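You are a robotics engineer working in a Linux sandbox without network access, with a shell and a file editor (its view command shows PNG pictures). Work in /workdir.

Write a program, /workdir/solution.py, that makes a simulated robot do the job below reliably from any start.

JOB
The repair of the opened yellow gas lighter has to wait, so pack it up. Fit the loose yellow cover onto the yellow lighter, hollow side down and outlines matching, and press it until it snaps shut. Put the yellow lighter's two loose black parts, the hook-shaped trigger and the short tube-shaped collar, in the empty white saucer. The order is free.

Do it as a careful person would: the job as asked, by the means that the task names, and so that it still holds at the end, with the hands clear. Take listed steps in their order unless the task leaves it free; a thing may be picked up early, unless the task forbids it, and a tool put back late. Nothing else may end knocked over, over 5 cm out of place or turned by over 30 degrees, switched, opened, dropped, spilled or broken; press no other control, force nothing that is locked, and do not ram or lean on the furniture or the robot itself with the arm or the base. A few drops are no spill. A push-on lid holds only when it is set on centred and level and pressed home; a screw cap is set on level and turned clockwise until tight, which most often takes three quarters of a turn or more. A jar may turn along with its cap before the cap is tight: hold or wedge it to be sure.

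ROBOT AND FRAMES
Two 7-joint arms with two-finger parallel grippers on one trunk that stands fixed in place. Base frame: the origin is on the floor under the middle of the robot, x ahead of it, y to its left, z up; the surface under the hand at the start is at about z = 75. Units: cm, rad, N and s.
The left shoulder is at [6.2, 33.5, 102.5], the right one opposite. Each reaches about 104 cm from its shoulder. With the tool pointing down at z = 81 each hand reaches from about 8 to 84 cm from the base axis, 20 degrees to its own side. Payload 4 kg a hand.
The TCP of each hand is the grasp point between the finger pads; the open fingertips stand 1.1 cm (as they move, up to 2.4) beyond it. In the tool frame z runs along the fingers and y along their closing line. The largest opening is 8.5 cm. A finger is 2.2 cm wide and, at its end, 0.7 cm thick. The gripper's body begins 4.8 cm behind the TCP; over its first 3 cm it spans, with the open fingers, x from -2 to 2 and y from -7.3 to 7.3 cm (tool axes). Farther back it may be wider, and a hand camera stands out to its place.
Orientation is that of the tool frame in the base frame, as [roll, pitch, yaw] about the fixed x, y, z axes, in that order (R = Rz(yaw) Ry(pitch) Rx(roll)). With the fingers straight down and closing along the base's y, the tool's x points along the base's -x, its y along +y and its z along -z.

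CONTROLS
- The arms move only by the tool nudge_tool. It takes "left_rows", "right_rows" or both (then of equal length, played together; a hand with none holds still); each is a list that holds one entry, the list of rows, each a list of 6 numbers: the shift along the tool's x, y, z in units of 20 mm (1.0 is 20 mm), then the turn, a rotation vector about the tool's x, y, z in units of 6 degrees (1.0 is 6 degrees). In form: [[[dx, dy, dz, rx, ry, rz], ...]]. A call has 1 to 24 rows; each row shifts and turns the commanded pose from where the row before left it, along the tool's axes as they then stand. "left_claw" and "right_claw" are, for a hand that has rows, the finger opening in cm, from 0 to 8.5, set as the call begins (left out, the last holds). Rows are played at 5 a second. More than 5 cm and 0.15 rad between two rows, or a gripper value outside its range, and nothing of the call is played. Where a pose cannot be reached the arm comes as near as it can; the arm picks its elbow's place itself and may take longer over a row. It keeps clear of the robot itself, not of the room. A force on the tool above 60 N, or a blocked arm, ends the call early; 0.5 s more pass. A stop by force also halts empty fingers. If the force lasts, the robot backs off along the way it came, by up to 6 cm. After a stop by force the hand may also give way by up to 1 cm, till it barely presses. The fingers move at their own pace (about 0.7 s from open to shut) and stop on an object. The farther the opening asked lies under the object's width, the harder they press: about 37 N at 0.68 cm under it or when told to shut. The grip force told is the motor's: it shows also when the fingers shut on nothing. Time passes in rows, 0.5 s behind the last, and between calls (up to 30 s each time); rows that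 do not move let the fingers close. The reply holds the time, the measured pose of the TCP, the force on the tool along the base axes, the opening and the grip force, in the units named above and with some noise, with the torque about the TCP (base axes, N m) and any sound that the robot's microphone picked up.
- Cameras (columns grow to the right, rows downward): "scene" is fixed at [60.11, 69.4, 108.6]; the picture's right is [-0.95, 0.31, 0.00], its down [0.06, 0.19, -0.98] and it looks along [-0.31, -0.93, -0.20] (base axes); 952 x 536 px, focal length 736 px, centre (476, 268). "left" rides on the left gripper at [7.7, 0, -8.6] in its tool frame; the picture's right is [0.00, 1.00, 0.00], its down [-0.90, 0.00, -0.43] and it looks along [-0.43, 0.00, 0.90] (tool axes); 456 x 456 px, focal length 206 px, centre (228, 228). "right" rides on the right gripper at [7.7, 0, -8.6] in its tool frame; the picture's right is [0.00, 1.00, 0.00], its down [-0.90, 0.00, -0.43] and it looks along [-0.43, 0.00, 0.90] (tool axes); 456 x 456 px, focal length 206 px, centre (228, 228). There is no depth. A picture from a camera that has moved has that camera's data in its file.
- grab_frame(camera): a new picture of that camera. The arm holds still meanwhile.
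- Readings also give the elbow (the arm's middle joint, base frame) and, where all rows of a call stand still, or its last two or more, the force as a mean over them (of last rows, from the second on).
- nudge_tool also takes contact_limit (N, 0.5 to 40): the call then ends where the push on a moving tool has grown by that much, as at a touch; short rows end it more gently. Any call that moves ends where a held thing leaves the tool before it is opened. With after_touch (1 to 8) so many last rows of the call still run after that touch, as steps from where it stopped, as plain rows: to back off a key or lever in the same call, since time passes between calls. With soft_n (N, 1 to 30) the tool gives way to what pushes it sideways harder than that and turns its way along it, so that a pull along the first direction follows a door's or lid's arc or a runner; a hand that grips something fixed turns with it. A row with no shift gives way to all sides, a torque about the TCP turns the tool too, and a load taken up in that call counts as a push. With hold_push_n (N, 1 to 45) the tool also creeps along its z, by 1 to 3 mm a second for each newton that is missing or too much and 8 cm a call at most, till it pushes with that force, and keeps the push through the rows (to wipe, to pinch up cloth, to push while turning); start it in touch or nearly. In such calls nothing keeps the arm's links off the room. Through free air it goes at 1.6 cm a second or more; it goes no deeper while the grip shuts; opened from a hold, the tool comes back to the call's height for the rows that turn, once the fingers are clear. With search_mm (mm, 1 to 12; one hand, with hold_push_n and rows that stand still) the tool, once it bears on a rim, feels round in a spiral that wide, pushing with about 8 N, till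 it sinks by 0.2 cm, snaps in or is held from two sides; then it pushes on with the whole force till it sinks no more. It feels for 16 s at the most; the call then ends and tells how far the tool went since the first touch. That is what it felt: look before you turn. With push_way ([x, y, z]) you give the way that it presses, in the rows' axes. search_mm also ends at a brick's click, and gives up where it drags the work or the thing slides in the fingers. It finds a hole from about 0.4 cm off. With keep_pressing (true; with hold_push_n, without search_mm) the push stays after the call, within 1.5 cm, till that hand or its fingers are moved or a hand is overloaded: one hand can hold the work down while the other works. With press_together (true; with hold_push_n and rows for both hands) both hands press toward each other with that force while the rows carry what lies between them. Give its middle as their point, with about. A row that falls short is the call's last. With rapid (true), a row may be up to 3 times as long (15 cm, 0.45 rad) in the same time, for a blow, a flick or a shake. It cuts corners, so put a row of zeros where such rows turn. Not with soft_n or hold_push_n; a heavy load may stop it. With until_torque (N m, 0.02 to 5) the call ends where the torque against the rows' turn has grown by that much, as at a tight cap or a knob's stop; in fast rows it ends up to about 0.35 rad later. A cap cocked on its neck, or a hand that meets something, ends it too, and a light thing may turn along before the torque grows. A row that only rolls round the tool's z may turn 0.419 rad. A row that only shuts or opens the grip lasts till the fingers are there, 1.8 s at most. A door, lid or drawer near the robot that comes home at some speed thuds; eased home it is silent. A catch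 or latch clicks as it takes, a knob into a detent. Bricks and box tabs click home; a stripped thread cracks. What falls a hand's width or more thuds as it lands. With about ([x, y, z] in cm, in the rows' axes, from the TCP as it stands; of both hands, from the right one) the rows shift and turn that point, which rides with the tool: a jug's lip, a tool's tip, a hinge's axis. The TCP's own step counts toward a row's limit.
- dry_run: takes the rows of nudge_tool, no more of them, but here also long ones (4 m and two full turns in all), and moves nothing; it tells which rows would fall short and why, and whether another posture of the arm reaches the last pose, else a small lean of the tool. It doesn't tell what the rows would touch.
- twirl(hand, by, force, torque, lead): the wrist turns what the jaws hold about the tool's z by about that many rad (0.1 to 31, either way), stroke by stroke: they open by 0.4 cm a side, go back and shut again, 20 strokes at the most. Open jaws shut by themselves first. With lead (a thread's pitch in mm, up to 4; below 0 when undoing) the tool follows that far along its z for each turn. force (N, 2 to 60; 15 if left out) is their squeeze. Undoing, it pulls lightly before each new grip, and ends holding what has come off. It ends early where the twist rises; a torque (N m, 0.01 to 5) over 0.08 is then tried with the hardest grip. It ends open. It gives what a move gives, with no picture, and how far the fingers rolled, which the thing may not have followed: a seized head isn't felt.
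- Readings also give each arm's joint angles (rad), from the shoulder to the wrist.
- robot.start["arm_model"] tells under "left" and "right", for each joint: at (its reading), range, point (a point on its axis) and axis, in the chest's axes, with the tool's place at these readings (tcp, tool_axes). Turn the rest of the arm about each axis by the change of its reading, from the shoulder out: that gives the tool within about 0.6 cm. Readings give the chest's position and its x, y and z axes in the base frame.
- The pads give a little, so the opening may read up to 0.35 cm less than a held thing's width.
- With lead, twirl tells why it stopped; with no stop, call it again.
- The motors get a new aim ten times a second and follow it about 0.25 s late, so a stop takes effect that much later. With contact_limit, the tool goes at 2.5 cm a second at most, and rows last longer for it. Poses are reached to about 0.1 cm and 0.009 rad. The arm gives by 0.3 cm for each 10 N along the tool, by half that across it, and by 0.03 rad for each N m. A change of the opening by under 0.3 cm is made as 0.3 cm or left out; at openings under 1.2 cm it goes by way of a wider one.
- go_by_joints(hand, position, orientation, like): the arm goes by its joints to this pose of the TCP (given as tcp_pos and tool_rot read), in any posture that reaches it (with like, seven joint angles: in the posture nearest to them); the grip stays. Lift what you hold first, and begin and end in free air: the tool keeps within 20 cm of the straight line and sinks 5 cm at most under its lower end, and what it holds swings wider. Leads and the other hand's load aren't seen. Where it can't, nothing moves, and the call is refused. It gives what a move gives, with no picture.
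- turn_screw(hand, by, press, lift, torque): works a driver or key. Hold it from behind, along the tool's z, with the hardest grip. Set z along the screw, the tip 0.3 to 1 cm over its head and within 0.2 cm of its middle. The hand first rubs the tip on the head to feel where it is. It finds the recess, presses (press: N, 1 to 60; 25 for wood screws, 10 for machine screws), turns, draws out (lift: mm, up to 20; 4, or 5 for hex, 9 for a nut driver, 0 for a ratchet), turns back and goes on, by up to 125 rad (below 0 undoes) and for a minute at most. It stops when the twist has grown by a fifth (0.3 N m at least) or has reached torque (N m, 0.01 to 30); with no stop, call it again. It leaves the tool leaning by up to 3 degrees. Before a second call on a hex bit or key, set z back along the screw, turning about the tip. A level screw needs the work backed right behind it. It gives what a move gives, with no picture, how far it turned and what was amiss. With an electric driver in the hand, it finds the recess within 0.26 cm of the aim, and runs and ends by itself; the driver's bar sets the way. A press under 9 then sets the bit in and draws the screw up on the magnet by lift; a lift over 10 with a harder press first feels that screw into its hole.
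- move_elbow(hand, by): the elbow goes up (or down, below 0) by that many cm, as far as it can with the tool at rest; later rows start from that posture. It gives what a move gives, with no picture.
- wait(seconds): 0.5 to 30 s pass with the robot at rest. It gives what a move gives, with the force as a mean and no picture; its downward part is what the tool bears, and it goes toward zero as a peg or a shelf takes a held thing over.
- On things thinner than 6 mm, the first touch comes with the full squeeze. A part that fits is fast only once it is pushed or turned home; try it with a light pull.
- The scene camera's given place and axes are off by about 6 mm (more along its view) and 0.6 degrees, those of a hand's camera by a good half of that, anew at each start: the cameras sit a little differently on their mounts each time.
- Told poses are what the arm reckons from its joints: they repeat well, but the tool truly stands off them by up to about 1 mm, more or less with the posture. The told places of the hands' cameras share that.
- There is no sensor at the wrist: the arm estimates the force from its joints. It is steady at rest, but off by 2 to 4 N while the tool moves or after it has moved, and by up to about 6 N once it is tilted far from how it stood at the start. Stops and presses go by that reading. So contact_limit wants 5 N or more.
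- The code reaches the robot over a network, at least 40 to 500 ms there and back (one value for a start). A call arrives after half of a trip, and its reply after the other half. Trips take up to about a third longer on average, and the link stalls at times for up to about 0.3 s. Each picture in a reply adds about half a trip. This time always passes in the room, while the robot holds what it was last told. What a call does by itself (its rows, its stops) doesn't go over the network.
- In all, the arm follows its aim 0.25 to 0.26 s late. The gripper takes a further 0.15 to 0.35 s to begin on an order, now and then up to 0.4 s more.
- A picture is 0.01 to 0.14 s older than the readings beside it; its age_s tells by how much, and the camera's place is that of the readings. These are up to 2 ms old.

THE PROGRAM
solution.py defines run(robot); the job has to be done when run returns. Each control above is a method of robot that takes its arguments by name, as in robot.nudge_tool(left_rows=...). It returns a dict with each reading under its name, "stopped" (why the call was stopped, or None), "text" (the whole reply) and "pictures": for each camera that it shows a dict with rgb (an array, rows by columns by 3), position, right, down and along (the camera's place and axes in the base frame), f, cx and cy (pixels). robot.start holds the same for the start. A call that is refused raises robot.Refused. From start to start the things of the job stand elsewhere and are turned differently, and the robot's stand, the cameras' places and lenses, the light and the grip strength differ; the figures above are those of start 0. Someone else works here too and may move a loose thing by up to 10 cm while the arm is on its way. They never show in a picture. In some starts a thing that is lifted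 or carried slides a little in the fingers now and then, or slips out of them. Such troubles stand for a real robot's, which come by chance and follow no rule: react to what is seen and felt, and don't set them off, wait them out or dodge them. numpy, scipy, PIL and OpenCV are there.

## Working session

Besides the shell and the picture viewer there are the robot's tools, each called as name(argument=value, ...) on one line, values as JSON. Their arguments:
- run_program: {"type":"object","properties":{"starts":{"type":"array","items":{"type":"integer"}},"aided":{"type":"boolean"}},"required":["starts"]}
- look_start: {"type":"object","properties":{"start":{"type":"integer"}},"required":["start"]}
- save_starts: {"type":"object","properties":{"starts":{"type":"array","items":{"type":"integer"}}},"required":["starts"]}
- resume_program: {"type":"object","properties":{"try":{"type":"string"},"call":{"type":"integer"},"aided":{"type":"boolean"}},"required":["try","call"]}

Start 0 reads:
time: 0.0
left_tcp_pos: [37.62, 2.17, 105.74]
left_tool_rot: [-3.14, 0.001, 3.138]
left_contact_force: [0.0, 0.0, 0.0]
left_ft_torque: [0.0, 0.0, 0.0]
left_opening: 8.51
left_finger_force: 0.1
left_joint angles: [0.468, 0.354, -0.44, 1.424, 0.15, 1.395, 2.236]
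left_elbow: [19.11, 27.09, 142.01]
right_tcp_pos: [43.56, -45.1, 106.82]
right_tool_rot: [-3.141, 0.002, 3.14]
right_contact_force: [0.0, 0.0, 0.0]
right_ft_torque: [0.0, 0.0, 0.0]
right_opening: 8.51
right_finger_force: 0.1
right_joint angles: [0.374, 0.257, 0.901, 1.578, -0.202, 1.403, -2.601]
right_elbow: [16.61, -29.7, 143.1]
chest position: [-0.01, -0.01, 102.48]
chest axes: [[1.0, 0.0, 0.0], [0.0, 1.0, 0.0], [0.0, 0.0, 1.0]]
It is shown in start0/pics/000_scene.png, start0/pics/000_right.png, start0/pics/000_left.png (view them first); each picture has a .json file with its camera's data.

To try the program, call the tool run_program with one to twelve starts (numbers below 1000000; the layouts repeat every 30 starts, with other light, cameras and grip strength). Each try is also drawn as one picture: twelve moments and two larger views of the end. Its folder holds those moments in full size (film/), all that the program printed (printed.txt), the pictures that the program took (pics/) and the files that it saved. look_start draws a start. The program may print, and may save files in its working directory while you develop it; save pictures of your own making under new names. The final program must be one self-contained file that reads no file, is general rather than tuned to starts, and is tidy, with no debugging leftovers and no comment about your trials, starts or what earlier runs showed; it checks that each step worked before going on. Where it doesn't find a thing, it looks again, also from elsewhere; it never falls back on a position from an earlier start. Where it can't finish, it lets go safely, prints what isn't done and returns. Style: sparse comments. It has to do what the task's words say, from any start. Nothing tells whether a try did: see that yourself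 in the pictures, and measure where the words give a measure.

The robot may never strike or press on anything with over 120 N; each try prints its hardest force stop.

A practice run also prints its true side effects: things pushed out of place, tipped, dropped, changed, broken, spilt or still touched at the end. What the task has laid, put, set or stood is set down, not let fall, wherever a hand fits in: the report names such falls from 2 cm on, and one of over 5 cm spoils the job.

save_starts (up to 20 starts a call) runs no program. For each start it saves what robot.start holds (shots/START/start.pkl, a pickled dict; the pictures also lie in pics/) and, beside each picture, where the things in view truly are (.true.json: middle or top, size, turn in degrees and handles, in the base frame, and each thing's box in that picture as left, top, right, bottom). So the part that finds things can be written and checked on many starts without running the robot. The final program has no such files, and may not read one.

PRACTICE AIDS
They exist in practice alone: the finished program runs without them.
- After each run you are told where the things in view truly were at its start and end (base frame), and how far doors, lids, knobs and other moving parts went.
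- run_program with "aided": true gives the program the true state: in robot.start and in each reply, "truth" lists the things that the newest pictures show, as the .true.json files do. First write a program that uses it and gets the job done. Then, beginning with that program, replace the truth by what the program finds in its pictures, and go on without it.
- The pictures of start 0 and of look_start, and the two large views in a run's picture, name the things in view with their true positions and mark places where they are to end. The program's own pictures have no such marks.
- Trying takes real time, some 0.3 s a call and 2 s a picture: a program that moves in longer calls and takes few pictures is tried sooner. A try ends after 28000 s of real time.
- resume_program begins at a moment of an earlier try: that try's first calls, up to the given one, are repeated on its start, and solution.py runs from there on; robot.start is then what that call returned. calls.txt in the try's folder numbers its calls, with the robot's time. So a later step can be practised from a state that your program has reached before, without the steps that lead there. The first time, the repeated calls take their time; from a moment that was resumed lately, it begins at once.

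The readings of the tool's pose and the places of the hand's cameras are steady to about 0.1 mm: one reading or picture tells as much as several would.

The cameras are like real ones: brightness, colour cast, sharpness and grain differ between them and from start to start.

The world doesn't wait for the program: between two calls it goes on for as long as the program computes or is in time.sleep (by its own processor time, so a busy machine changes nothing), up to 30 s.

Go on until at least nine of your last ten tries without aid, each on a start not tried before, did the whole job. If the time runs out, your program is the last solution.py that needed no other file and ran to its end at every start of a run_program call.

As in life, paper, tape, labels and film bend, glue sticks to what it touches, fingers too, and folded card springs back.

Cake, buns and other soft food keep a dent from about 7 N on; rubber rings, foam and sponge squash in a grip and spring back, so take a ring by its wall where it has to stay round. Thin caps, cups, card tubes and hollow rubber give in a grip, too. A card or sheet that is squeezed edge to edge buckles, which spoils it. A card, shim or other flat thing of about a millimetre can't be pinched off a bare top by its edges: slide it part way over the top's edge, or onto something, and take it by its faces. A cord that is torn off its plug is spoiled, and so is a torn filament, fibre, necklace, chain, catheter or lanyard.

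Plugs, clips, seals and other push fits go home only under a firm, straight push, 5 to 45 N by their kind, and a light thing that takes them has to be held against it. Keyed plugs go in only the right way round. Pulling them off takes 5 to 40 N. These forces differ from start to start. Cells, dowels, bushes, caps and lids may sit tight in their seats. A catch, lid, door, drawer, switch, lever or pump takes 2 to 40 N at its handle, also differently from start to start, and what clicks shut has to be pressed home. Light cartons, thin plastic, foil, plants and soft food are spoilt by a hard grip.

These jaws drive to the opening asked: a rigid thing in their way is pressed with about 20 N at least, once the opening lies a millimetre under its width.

```bash
cd /workdir; ls -laR . | head -50; cat start0/pics/*.json; nproc; python3 -V
```

```text
.:
total 16
drwxr-xr-x  4 agent agent 4096 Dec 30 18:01 .
drwxr-xr-x 22 root  root  4096 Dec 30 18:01 ..
drwxr-xr-x  2 agent agent 4096 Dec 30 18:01 pics
drwxr-xr-x  3 agent agent 4096 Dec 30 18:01 start0

./pics:
total 8
drwxr-xr-x 2 agent agent 4096 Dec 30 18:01 .
drwxr-xr-x 4 agent agent 4096 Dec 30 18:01 ..

./start0:
total 12
drwxr-xr-x 3 agent agent 4096 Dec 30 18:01 .
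drwxr-xr-x 4 agent agent 4096 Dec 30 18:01 ..
drwxr-xr-x 2 agent agent 4096 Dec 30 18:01 pics

./start0/pics:
total 1228
drwxr-xr-x 2 agent agent   4096 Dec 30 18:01 .
drwxr-xr-x 3 agent agent   4096 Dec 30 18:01 ..
-rw-r--r-- 1 agent agent    193 Jan  1  1970 000_left.json
-rw-r--r-- 1 agent agent 324783 Jan  1  1970 000_left.png
-rw-r--r-- 1 agent agent    196 Jan  1  1970 000_right.json
-rw-r--r-- 1 agent agent 251025 Jan  1  1970 000_right.png
-rw-r--r-- 1 agent agent    193 Jan  1  1970 000_scene.json
-rw-r--r-- 1 agent agent 652137 Jan  1  1970 000_scene.png
{"position": [30.01, 2.18, 114.39], "right": [0.0009, 1.0, -0.0025], "down": [0.9019, 0.0002, 0.4321], "along": [0.4321, -0.0025, -0.9018], "f": 206.0, "cx": 228.0, "cy": 228.0, "age_s": 0.027}{"position": [35.76, -45.09, 115.35], "right": [0.0005, 1.0, -0.0003], "down": [0.9017, -0.0002, 0.4324], "along": [0.4325, -0.0005, -0.9017], "f": 206.0, "cx": 228.0, "cy": 228.0, "age_s": 0.022}{"position": [60.11, 69.4, 108.6], "right": [-0.9499, 0.3126, 0.0], "down": [0.0613, 0.1861, -0.9806], "along": [-0.3065, -0.9315, -0.196], "f": 736.3, "cx": 476.0, "cy": 268.0, "age_s": 0.092}2
Python 3.13.15
```

View /workdir/start0/pics/000_scene.png

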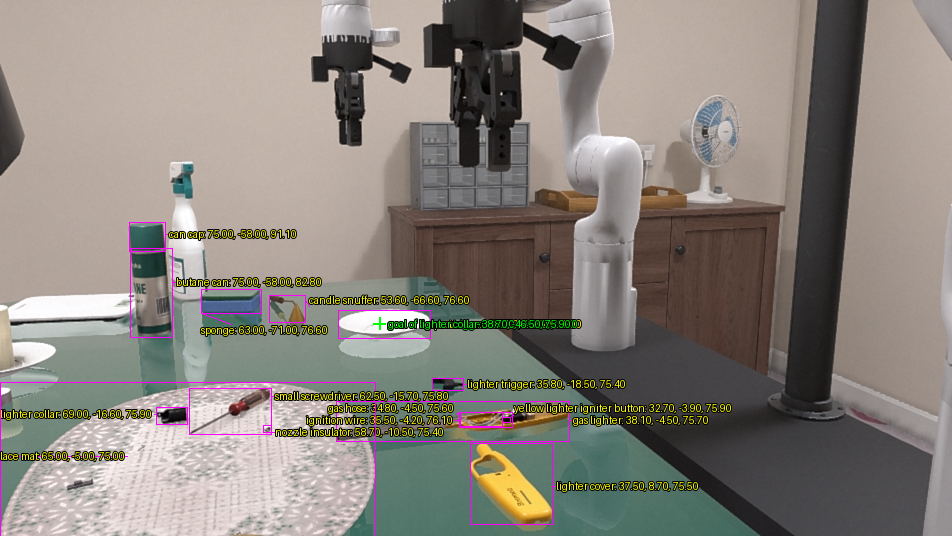

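View /workdir/start0/pics/000_right.png

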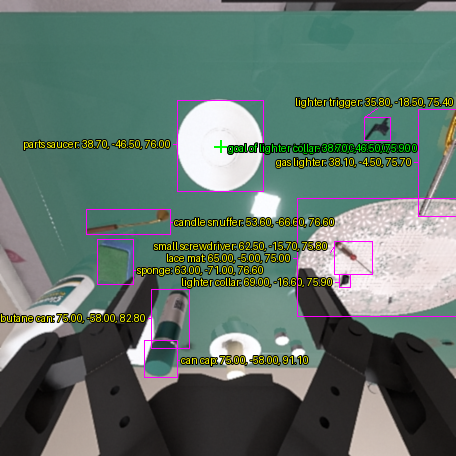

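View /workdir/start0/pics/000_left.png

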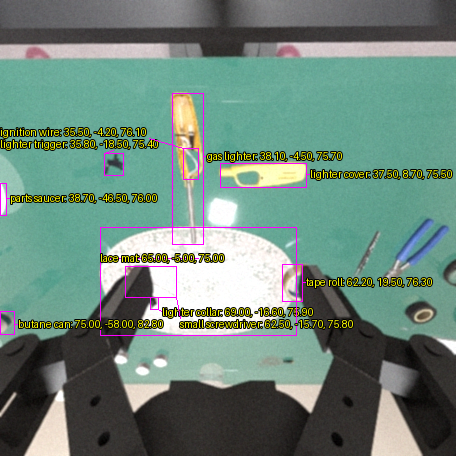

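save_starts(starts=[0,1,2,3,4,5,6,7,8,9,10,11,12,13,14,15,16,17,18,19])

```text
shots/0: start.pkl, pics/000_scene.true.json, pics/000_right.true.json, pics/000_left.true.json
shots/1: start.pkl, pics/000_scene.true.json, pics/000_right.true.json, pics/000_left.true.json
shots/2: start.pkl, pics/000_scene.true.json, pics/000_right.true.json, pics/000_left.true.json
shots/3: start.pkl, pics/000_scene.true.json, pics/000_right.true.json, pics/000_left.true.json
shots/4: start.pkl, pics/000_scene.true.json, pics/000_right.true.json, pics/000_left.true.json
shots/5: start.pkl, pics/000_scene.true.json, pics/000_right.true.json, pics/000_left.true.json
shots/6: start.pkl, pics/000_scene.true.json, pics/000_right.true.json, pics/000_left.true.json
shots/7: start.pkl, pics/000_scene.true.json, pics/000_right.true.json, pics/000_left.true.json
shots/8: start.pkl, pics/000_scene.true.json, pics/000_right.true.json, pics/000_left.true.json
shots/9: start.pkl, pics/000_scene.true.json, pics/000_right.true.json, pics/000_left.true.json
shots/10: start.pkl, pics/000_scene.true.json, pics/000_right.true.json, pics/000_left.true.json
shots/11: start.pkl, pics/000_scene.true.json, pics/000_right.true.json, pics/000_left.true.json
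shots/12: start.pkl, pics/000_scene.true.json, pics/000_right.true.json, pics/000_left.true.json
shots/13: start.pkl, pics/000_scene.true.json, pics/000_right.true.json, pics/000_left.true.json
shots/14: start.pkl, pics/000_scene.true.json, pics/000_right.true.json, pics/000_left.true.json
shots/15: start.pkl, pics/000_scene.true.json, pics/000_right.true.json, pics/000_left.true.json
shots/16: start.pkl, pics/000_scene.true.json, pics/000_right.true.json, pics/000_left.true.json
shots/17: start.pkl, pics/000_scene.true.json, pics/000_right.true.json, pics/000_left.true.json
shots/18: start.pkl, pics/000_scene.true.json, pics/000_right.true.json, pics/000_left.true.json
shots/19: start.pkl, pics/000_scene.true.json, pics/000_right.true.json, pics/000_left.true.json
```

```bash
cd /workdir; ls -R shots/0; cat shots/0/pics/*.true.json; python3 -c "
import pickle
s=pickle.load(open('shots/0/start.pkl','rb'))
for k,v in s.items():
    if k=='pictures':
        for c,p in v.items(): print(c,{a:(b.shape if hasattr(b,'shape') else b) for a,b in p.items()})
    else: print(k,v)
"; pip list 2>/dev/null
```

```text
shots/0:
pics
start.pkl

shots/0/pics:
000_left.json
000_left.png
000_left.true.json
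000_right.json
000_right.png
000_right.true.json
000_scene.json
000_scene.png
000_scene.true.json
{"time_s": 0.0, "things": [{"name": "gas lighter", "centre": [38.1, -4.5, 75.7], "size": [27.0, 4.4, 1.5], "yaw": 0.0, "tilt": 0, "foot_top_z": [75.0, 76.5], "box": [172, 93, 203, 244]}, {"name": "lighter trigger", "centre": [35.8, -18.5, 75.4], "size": [2.8, 4.5, 0.8], "yaw": -128.0, "tilt": 0, "foot_top_z": [75.0, 75.8], "box": [104, 153, 123, 175]}, {"name": "parts saucer", "centre": [38.7, -46.5, 76.0], "size": [15.0, 14.8, 2.0], "yaw": -93.0, "tilt": 0, "foot_top_z": [75.0, 77.0], "box": [0, 183, 6, 215]}, {"name": "lighter collar", "centre": [69.0, -16.6, 75.9], "size": [3.2, 1.9, 1.6], "yaw": -174.0, "tilt": 180, "foot_top_z": [75.1, 76.7], "box": [150, 297, 158, 309]}, {"name": "ignition wire", "centre": [35.5, -4.2, 76.1], "corners": [[38.3, -5.1, 76.1], [36.5, -3.4, 76.0], [32.6, -5.5, 76.1], [32.6, -5.5, 76.1]], "top_z": 76.2, "box": [183, 148, 198, 179]}, {"name": "yellow lighter igniter button", "centre": [32.7, -3.9, 75.9], "moves": "slides", "axis": [-1.0, 0.0, 0.0], "now": -0.0, "shut_open": [0.0, 0.4]}, {"name": "gas hose", "centre": [34.8, -4.5, 75.6], "corners": [[38.3, -4.9, 75.9], [38.3, -4.9, 75.9], [30.9, -5.4, 75.9], [30.9, -5.4, 75.9]], "top_z": 76.0}, {"name": "lighter cover", "centre": [37.5, 8.7, 75.5], "size": [15.7, 4.4, 0.9], "yaw": -90.0, "tilt": 0, "foot_top_z": [75.0, 75.9], "box": [220, 163, 306, 187]}, {"name": "can cap", "centre": [75.0, -58.0, 91.1], "size": [5.4, 5.4, 3.9], "yaw": 110.0, "tilt": 0, "foot_top_z": [89.1, 93.0]}, {"name": "nozzle insulator", "centre": [58.7, -10.5, 75.4], "size": [0.7, 0.6, 0.7], "yaw": -62.0, "tilt": 0, "foot_top_z": [75.1, 75.7]}, {"name": "candle snuffer", "centre": [53.6, -66.6, 76.6], "size": [18.5, 2.9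, 3.2], "yaw": -78.0, "tilt": 0, "foot_top_z": [75.0, 78.2]}, {"name": "lace mat", "centre": [65.0, -5.0, 75.0], "corners": [[75.7, -24.4, 75.0], [75.7, 14.4, 75.0], [54.3, 14.4, 75.0], [54.3, -24.4, 75.0]], "top_z": 75.0, "own_corners": [[52.6, 12.3, 75.0], [52.6, -22.3, 75.0], [77.4, -22.3, 75.0], [77.4, 12.3, 75.0]], "lies_open": 1.0, "box": [100, 227, 296, 335]}, {"name": "butane can", "centre": [75.0, -58.0, 82.8], "size": [5.2, 5.2, 15.6], "yaw": 110.0, "tilt": 0, "foot_top_z": [75.0, 90.6], "box": [0, 311, 14, 334]}, {"name": "tape roll", "centre": [62.2, 19.5, 76.3], "size": [9.0, 9.0, 2.4], "yaw": -70.0, "tilt": 1, "foot_top_z": [75.0, 77.5], "box": [282, 264, 307, 301]}, {"name": "small screwdriver", "centre": [62.5, -15.7, 75.8], "size": [13.4, 1.5, 1.8], "yaw": 51.0, "tilt": 30, "foot_top_z": [74.7, 77.0], "box": [125, 266, 176, 297]}, {"name": "sponge", "centre": [63.0, -71.0, 76.6], "corners": [[68.1, -69.4, 76.7], [59.5, -66.9, 75.3], [57.9, -72.6, 76.7], [66.5, -75.1, 77.9]], "top_z": 78.2}]}{"time_s": 0.0, "things": [{"name": "gas lighter", "centre": [38.1, -4.5, 75.7], "size": [27.0, 4.4, 1.5], "yaw": 0.0, "tilt": 0, "foot_top_z": [75.0, 76.5], "box": [418, 109, 456, 216]}, {"name": "lighter trigger", "centre": [35.8, -18.5, 75.4], "size": [2.8, 4.5, 0.8], "yaw": -128.0, "tilt": 0, "foot_top_z": [75.0, 75.8], "box": [364, 117, 390, 140]}, {"name": "parts saucer", "centre": [38.7, -46.5, 76.0], "size": [15.0, 14.8, 2.0], "yaw": -93.0, "tilt": 0, "foot_top_z": [75.0, 77.0], "box": [177, 100, 263, 191]}, {"name": "lighter collar", "centre": [69.0, -16.6, 75.9], "size": [3.2, 1.9, 1.6], "yaw": -174.0, "tilt": 180, "foot_top_z": [75.1, 76.7], "box": [339, 274, 350, 287]}, {"name": "ignition wire", "centre": [35.5, -4.2, 76.1], "corners": [[38.3, -5.1, 76.1],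 [36.5, -3.4, 76.0], [32.6, -5.5, 76.1], [32.6, -5.5, 76.1]], "top_z": 76.2}, {"name": "yellow lighter igniter button", "centre": [32.7, -3.9, 75.9], "moves": "slides", "axis": [-1.0, 0.0, 0.0], "now": -0.0, "shut_open": [0.0, 0.4]}, {"name": "gas hose", "centre": [34.8, -4.5, 75.6], "corners": [[38.3, -4.9, 75.9], [38.3, -4.9, 75.9], [30.9, -5.4, 75.9], [30.9, -5.4, 75.9]], "top_z": 76.0}, {"name": "lighter cover", "centre": [37.5, 8.7, 75.5], "size": [15.7, 4.4, 0.9], "yaw": -90.0, "tilt": 0, "foot_top_z": [75.0, 75.9]}, {"name": "can cap", "centre": [75.0, -58.0, 91.1], "size": [5.4, 5.4, 3.9], "yaw": 110.0, "tilt": 0, "foot_top_z": [89.1, 93.0], "box": [144, 340, 177, 377]}, {"name": "nozzle insulator", "centre": [58.7, -10.5, 75.4], "size": [0.7, 0.6, 0.7], "yaw": -62.0, "tilt": 0, "foot_top_z": [75.1, 75.7]}, {"name": "candle snuffer", "centre": [53.6, -66.6, 76.6], "size": [18.5, 2.9, 3.2], "yaw": -78.0, "tilt": 0, "foot_top_z": [75.0, 78.2], "box": [86, 209, 170, 234]}, {"name": "lace mat", "centre": [65.0, -5.0, 75.0], "corners": [[75.7, -24.4, 75.0], [75.7, 14.4, 75.0], [54.3, 14.4, 75.0], [54.3, -24.4, 75.0]], "top_z": 75.0, "own_corners": [[52.6, 12.3, 75.0], [52.6, -22.3, 75.0], [77.4, -22.3, 75.0], [77.4, 12.3, 75.0]], "lies_open": 1.0, "box": [297, 198, 456, 316]}, {"name": "butane can", "centre": [75.0, -58.0, 82.8], "size": [5.2, 5.2, 15.6], "yaw": 110.0, "tilt": 0, "foot_top_z": [75.0, 90.6], "box": [151, 289, 189, 348]}, {"name": "tape roll", "centre": [62.2, 19.5, 76.3], "size": [9.0, 9.0, 2.4], "yaw": -70.0, "tilt": 1, "foot_top_z": [75.0, 77.5]}, {"name": "small screwdriver", "centre": [62.5, -15.7, 75.8], "size": [13.4, 1.5, 1.8], "yaw": 51.0, "tilt": 30, "foot_top_z": [74.7, 77.0], "box": [334, 241, 372, 274]}, {"name": "sponge", "centre": [63.0,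 -71.0, 76.6], "corners": [[68.1, -69.4, 76.7], [59.5, -66.9, 75.3], [57.9, -72.6, 76.7], [66.5, -75.1, 77.9]], "top_z": 78.2, "box": [97, 239, 133, 284]}]}{"time_s": 0.0, "things": [{"name": "gas lighter", "centre": [38.1, -4.5, 75.7], "size": [27.0, 4.4, 1.5], "yaw": 0.0, "tilt": 0, "foot_top_z": [75.0, 76.5], "box": [336, 401, 569, 441]}, {"name": "lighter trigger", "centre": [35.8, -18.5, 75.4], "size": [2.8, 4.5, 0.8], "yaw": -128.0, "tilt": 0, "foot_top_z": [75.0, 75.8], "box": [432, 378, 463, 390]}, {"name": "parts saucer", "centre": [38.7, -46.5, 76.0], "size": [15.0, 14.8, 2.0], "yaw": -93.0, "tilt": 0, "foot_top_z": [75.0, 77.0], "box": [338, 310, 430, 338]}, {"name": "lighter collar", "centre": [69.0, -16.6, 75.9], "size": [3.2, 1.9, 1.6], "yaw": -174.0, "tilt": 180, "foot_top_z": [75.1, 76.7], "box": [156, 407, 187, 424]}, {"name": "ignition wire", "centre": [35.5, -4.2, 76.1], "corners": [[38.3, -5.1, 76.1], [36.5, -3.4, 76.0], [32.6, -5.5, 76.1], [32.6, -5.5, 76.1]], "top_z": 76.2, "box": [459, 412, 502, 426]}, {"name": "yellow lighter igniter button", "centre": [32.7, -3.9, 75.9], "moves": "slides", "axis": [-1.0, 0.0, 0.0], "now": -0.0, "shut_open": [0.0, 0.4], "box": [502, 417, 510, 422]}, {"name": "gas hose", "centre": [34.8, -4.5, 75.6], "corners": [[38.3, -4.9, 75.9], [38.3, -4.9, 75.9], [30.9, -5.4, 75.9], [30.9, -5.4, 75.9]], "top_z": 76.0, "box": [460, 412, 512, 427]}, {"name": "lighter cover", "centre": [37.5, 8.7, 75.5], "size": [15.7, 4.4, 0.9], "yaw": -90.0, "tilt": 0, "foot_top_z": [75.0, 75.9], "box": [470, 443, 552, 524]}, {"name": "can cap", "centre": [75.0, -58.0, 91.1], "size": [5.4, 5.4, 3.9], "yaw": 110.0, "tilt": 0, "foot_top_z": [89.1, 93.0], "box": [129, 222, 165, 251]}, {"name": "nozzle insulator", "centre": [58.7, -10.5, 75.4], "size":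 [0.7, 0.6, 0.7], "yaw": -62.0, "tilt": 0, "foot_top_z": [75.1, 75.7], "box": [263, 425, 271, 432]}, {"name": "candle snuffer", "centre": [53.6, -66.6, 76.6], "size": [18.5, 2.9, 3.2], "yaw": -78.0, "tilt": 0, "foot_top_z": [75.0, 78.2], "box": [269, 295, 305, 322]}, {"name": "lace mat", "centre": [65.0, -5.0, 75.0], "corners": [[75.7, -24.4, 75.0], [75.7, 14.4, 75.0], [54.3, 14.4, 75.0], [54.3, -24.4, 75.0]], "top_z": 75.0, "own_corners": [[52.6, 12.3, 75.0], [52.6, -22.3, 75.0], [77.4, -22.3, 75.0], [77.4, 12.3, 75.0]], "lies_open": 1.0, "box": [0, 382, 375, 536]}, {"name": "butane can", "centre": [75.0, -58.0, 82.8], "size": [5.2, 5.2, 15.6], "yaw": 110.0, "tilt": 0, "foot_top_z": [75.0, 90.6], "box": [130, 248, 172, 337]}, {"name": "tape roll", "centre": [62.2, 19.5, 76.3], "size": [9.0, 9.0, 2.4], "yaw": -70.0, "tilt": 1, "foot_top_z": [75.0, 77.5]}, {"name": "small screwdriver", "centre": [62.5, -15.7, 75.8], "size": [13.4, 1.5, 1.8], "yaw": 51.0, "tilt": 30, "foot_top_z": [74.7, 77.0], "box": [189, 388, 271, 434]}, {"name": "sponge", "centre": [63.0, -71.0, 76.6], "corners": [[68.1, -69.4, 76.7], [59.5, -66.9, 75.3], [57.9, -72.6, 76.7], [66.5, -75.1, 77.9]], "top_z": 78.2, "box": [201, 289, 261, 313]}]}stopped None
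text time: 0.0
left_tcp_pos: [37.62, 2.17, 105.74]
left_tool_rot: [-3.14, 0.001, 3.138]
left_contact_force: [0.0, 0.0, 0.0]
left_ft_torque: [0.0, 0.0, 0.0]
left_opening: 8.51
left_finger_force: 0.1
left_joint angles: [0.468, 0.354, -0.44, 1.424, 0.15, 1.395, 2.236]
left_elbow: [19.11, 27.09, 142.01]
right_tcp_pos: [43.56, -45.1, 106.82]
right_tool_rot: [-3.141, 0.002, 3.14]
right_contact_force: [0.0, 0.0, 0.0]
right_ft_torque: [0.0, 0.0, 0.0]
right_opening: 8.51
right_finger_force: 0.1
right_joint angles: [0.374, 0.257, 0.901, 1.578, -0.202, 1.403, -2.601]
right_elbow: [16.61, -29.7, 143.1]
chest position: [-0.01, -0.01, 102.48]
chest axes: [[1.0, 0.0, 0.0], [0.0, 1.0, 0.0], [0.0, 0.0, 1.0]]
time 0.0
left_tcp_pos [37.62, 2.17, 105.74]
left_tool_rot [-3.14, 0.001, 3.138]
left_contact_force [0.0, 0.0, 0.0]
left_ft_torque [0.0, 0.0, 0.0]
left_opening 8.51
left_finger_force 0.1
left_joint angles [0.468, 0.354, -0.44, 1.424, 0.15, 1.395, 2.236]
left_elbow [19.11, 27.09, 142.01]
right_tcp_pos [43.56, -45.1, 106.82]
right_tool_rot [-3.141, 0.002, 3.14]
right_contact_force [0.0, 0.0, 0.0]
right_ft_torque [0.0, 0.0, 0.0]
right_opening 8.51
right_finger_force 0.1
right_joint angles [0.374, 0.257, 0.901, 1.578, -0.202, 1.403, -2.601]
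right_elbow [16.61, -29.7, 143.1]
chest position [-0.01, -0.01, 102.48]
chest axes [[1.0, 0.0, 0.0], [0.0, 1.0, 0.0], [0.0, 0.0, 1.0]]
scene {'position': (3,), 'right': (3,), 'down': (3,), 'along': (3,), 'f': 736.3, 'cx': 476.0, 'cy': 268.0, 'age_s': 0.092, 'rgb': (536, 952, 3)}
right {'position': (3,), 'right': (3,), 'down': (3,), 'along': (3,), 'f': 206.0, 'cx': 228.0, 'cy': 228.0, 'age_s': 0.022, 'rgb': (456, 456, 3)}
left {'position': (3,), 'right': (3,), 'down': (3,), 'along': (3,), 'f': 206.0, 'cx': 228.0, 'cy': 228.0, 'age_s': 0.027, 'rgb': (456, 456, 3)}
arm_model {'left': {'at': [0.46722, 0.35395, -0.43965, 1.42471, 0.15027, 1.39399, 2.23524], 'range': [[-3.05433, 3.05433], [-2.19911, 2.19911], [-3.05433, 3.05433], [0.03491, 2.53073], [-3.05433, 3.05433], [-2.04204, 2.04204], [-3.05433, 3.05433]], 'point': [[6.0, 33.0, -12.84], [6.24, 33.48, 0.0], [13.04, 30.77, 19.73], [19.06, 27.08, 39.56], [31.19, 10.49, 36.04], [37.58, 2.25, 34.19], [37.59, 2.21, 17.45]], 'axis': [[0.0, 0.0, -1.0], [0.4503, 0.8929, 0.0], [0.3094, -0.1561, 0.938], [0.764, 0.6281, -0.1475], [0.6052, -0.7769, -0.1738], [0.7889, 0.6145, -0.0001], [0.0012, -0.0018, -1.0]], 'slides': [False, False, False, False, False, False, False], 'tcp': [37.61, 2.18, 3.24], 'tool_axes': [[-1.0, 0.0027, -0.0012], [0.0027, 1.0, -0.0018], [0.0012, -0.0018, -1.0]]}, 'right': {'at': [0.3742, 0.25569, 0.89989, 1.5783, -0.20333, 1.40412, -2.60019], 'range': [[-3.05433, 3.05433], [-2.19911, 2.19911], [-3.05433, 3.05433], [0.03491, 2.53073], [-3.05433, 3.05433], [-2.04204, 2.04204], [-3.05433, 3.05433]], 'point': [[6.0, -33.0, -12.84], [6.2, -33.5, 0.0], [11.38, -32.15, 20.35], [16.64, -29.66, 40.58], [34.55, -39.74, 37.03], [43.5, -45.12, 35.29], [43.54, -45.11, 18.54]], 'axis': [[0.0, 0.0, 1.0], [-0.3656, 0.9308, 0.0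], [-0.2354, -0.0925, -0.9675], [0.4781, 0.8557, -0.1981], [-0.8444, 0.5098, 0.1645], [0.517, 0.856, 0.0011], [-0.0018, -0.0002, 1.0]], 'slides': [False, False, False, False, False, False, False], 'tcp': [43.56, -45.1, 4.34], 'tool_axes': [[-1.0, 0.002, -0.0018], [0.002, 1.0, 0.0002], [0.0018, 0.0002, -1.0]]}}
```

save_starts(starts=[20,21,22,23,24,25,26,27,28,29])

```text
shots/20: start.pkl, pics/000_scene.true.json, pics/000_right.true.json, pics/000_left.true.json
shots/21: start.pkl, pics/000_scene.true.json, pics/000_right.true.json, pics/000_left.true.json
shots/22: start.pkl, pics/000_scene.true.json, pics/000_right.true.json, pics/000_left.true.json
shots/23: start.pkl, pics/000_scene.true.json, pics/000_right.true.json, pics/000_left.true.json
shots/24: start.pkl, pics/000_scene.true.json, pics/000_right.true.json, pics/000_left.true.json
shots/25: start.pkl, pics/000_scene.true.json, pics/000_right.true.json, pics/000_left.true.json
shots/26: start.pkl, pics/000_scene.true.json, pics/000_right.true.json, pics/000_left.true.json
shots/27: start.pkl, pics/000_scene.true.json, pics/000_right.true.json, pics/000_left.true.json
shots/28: start.pkl, pics/000_scene.true.json, pics/000_right.true.json, pics/000_left.true.json
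shots/29: start.pkl, pics/000_scene.true.json, pics/000_right.true.json, pics/000_left.true.json
```

```bash
cd /workdir; mkdir -p dev; cat > dev/truth.py <<'E'
import json,glob,pickle,sys
def things(s):
    T={}
    for f in glob.glob(f'/workdir/shots/{s}/pics/*.true.json'):
        for t in json.load(open(f))['things']:
            T.setdefault(t['name'],t)
    return T
if __name__=='__main__':
  for s in range(30):
    T=things(s)
    st=pickle.load(open(f'/workdir/shots/{s}/start.pkl','rb'))
    print('==',s,st['left_tcp_pos'],st['left_tool_rot'],st['right_tcp_pos'],st['right_tool_rot'],st['chest position'], st['scene']['position'],st['left']['f'],st['right']['f'])
    for n in ['gas lighter','lighter cover','lighter trigger','lighter collar','parts saucer']:
        t=T.get(n)
        print('   ',n,t and (t['centre'],t['size'],t['yaw'],t['tilt'],t['foot_top_z']))
    print('    others:',[(n,t['centre'][:2]) for n,t in T.items() if n not in ['gas lighter','lighter cover','lighter trigger','lighter collar','parts saucer']])
E
python3 dev/truth.py
```

```text
Traceback (most recent call last):
  File "/workdir/dev/truth.py", line 12, in <module>
    print('==',s,st['left_tcp_pos'],st['left_tool_rot'],st['right_tcp_pos'],st['right_tool_rot'],st['chest position'], st['scene']['position'],st['left']['f'],st['right']['f'])
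                                                                                                                       ~~^^^^^^^^^
KeyError: 'scene'
```

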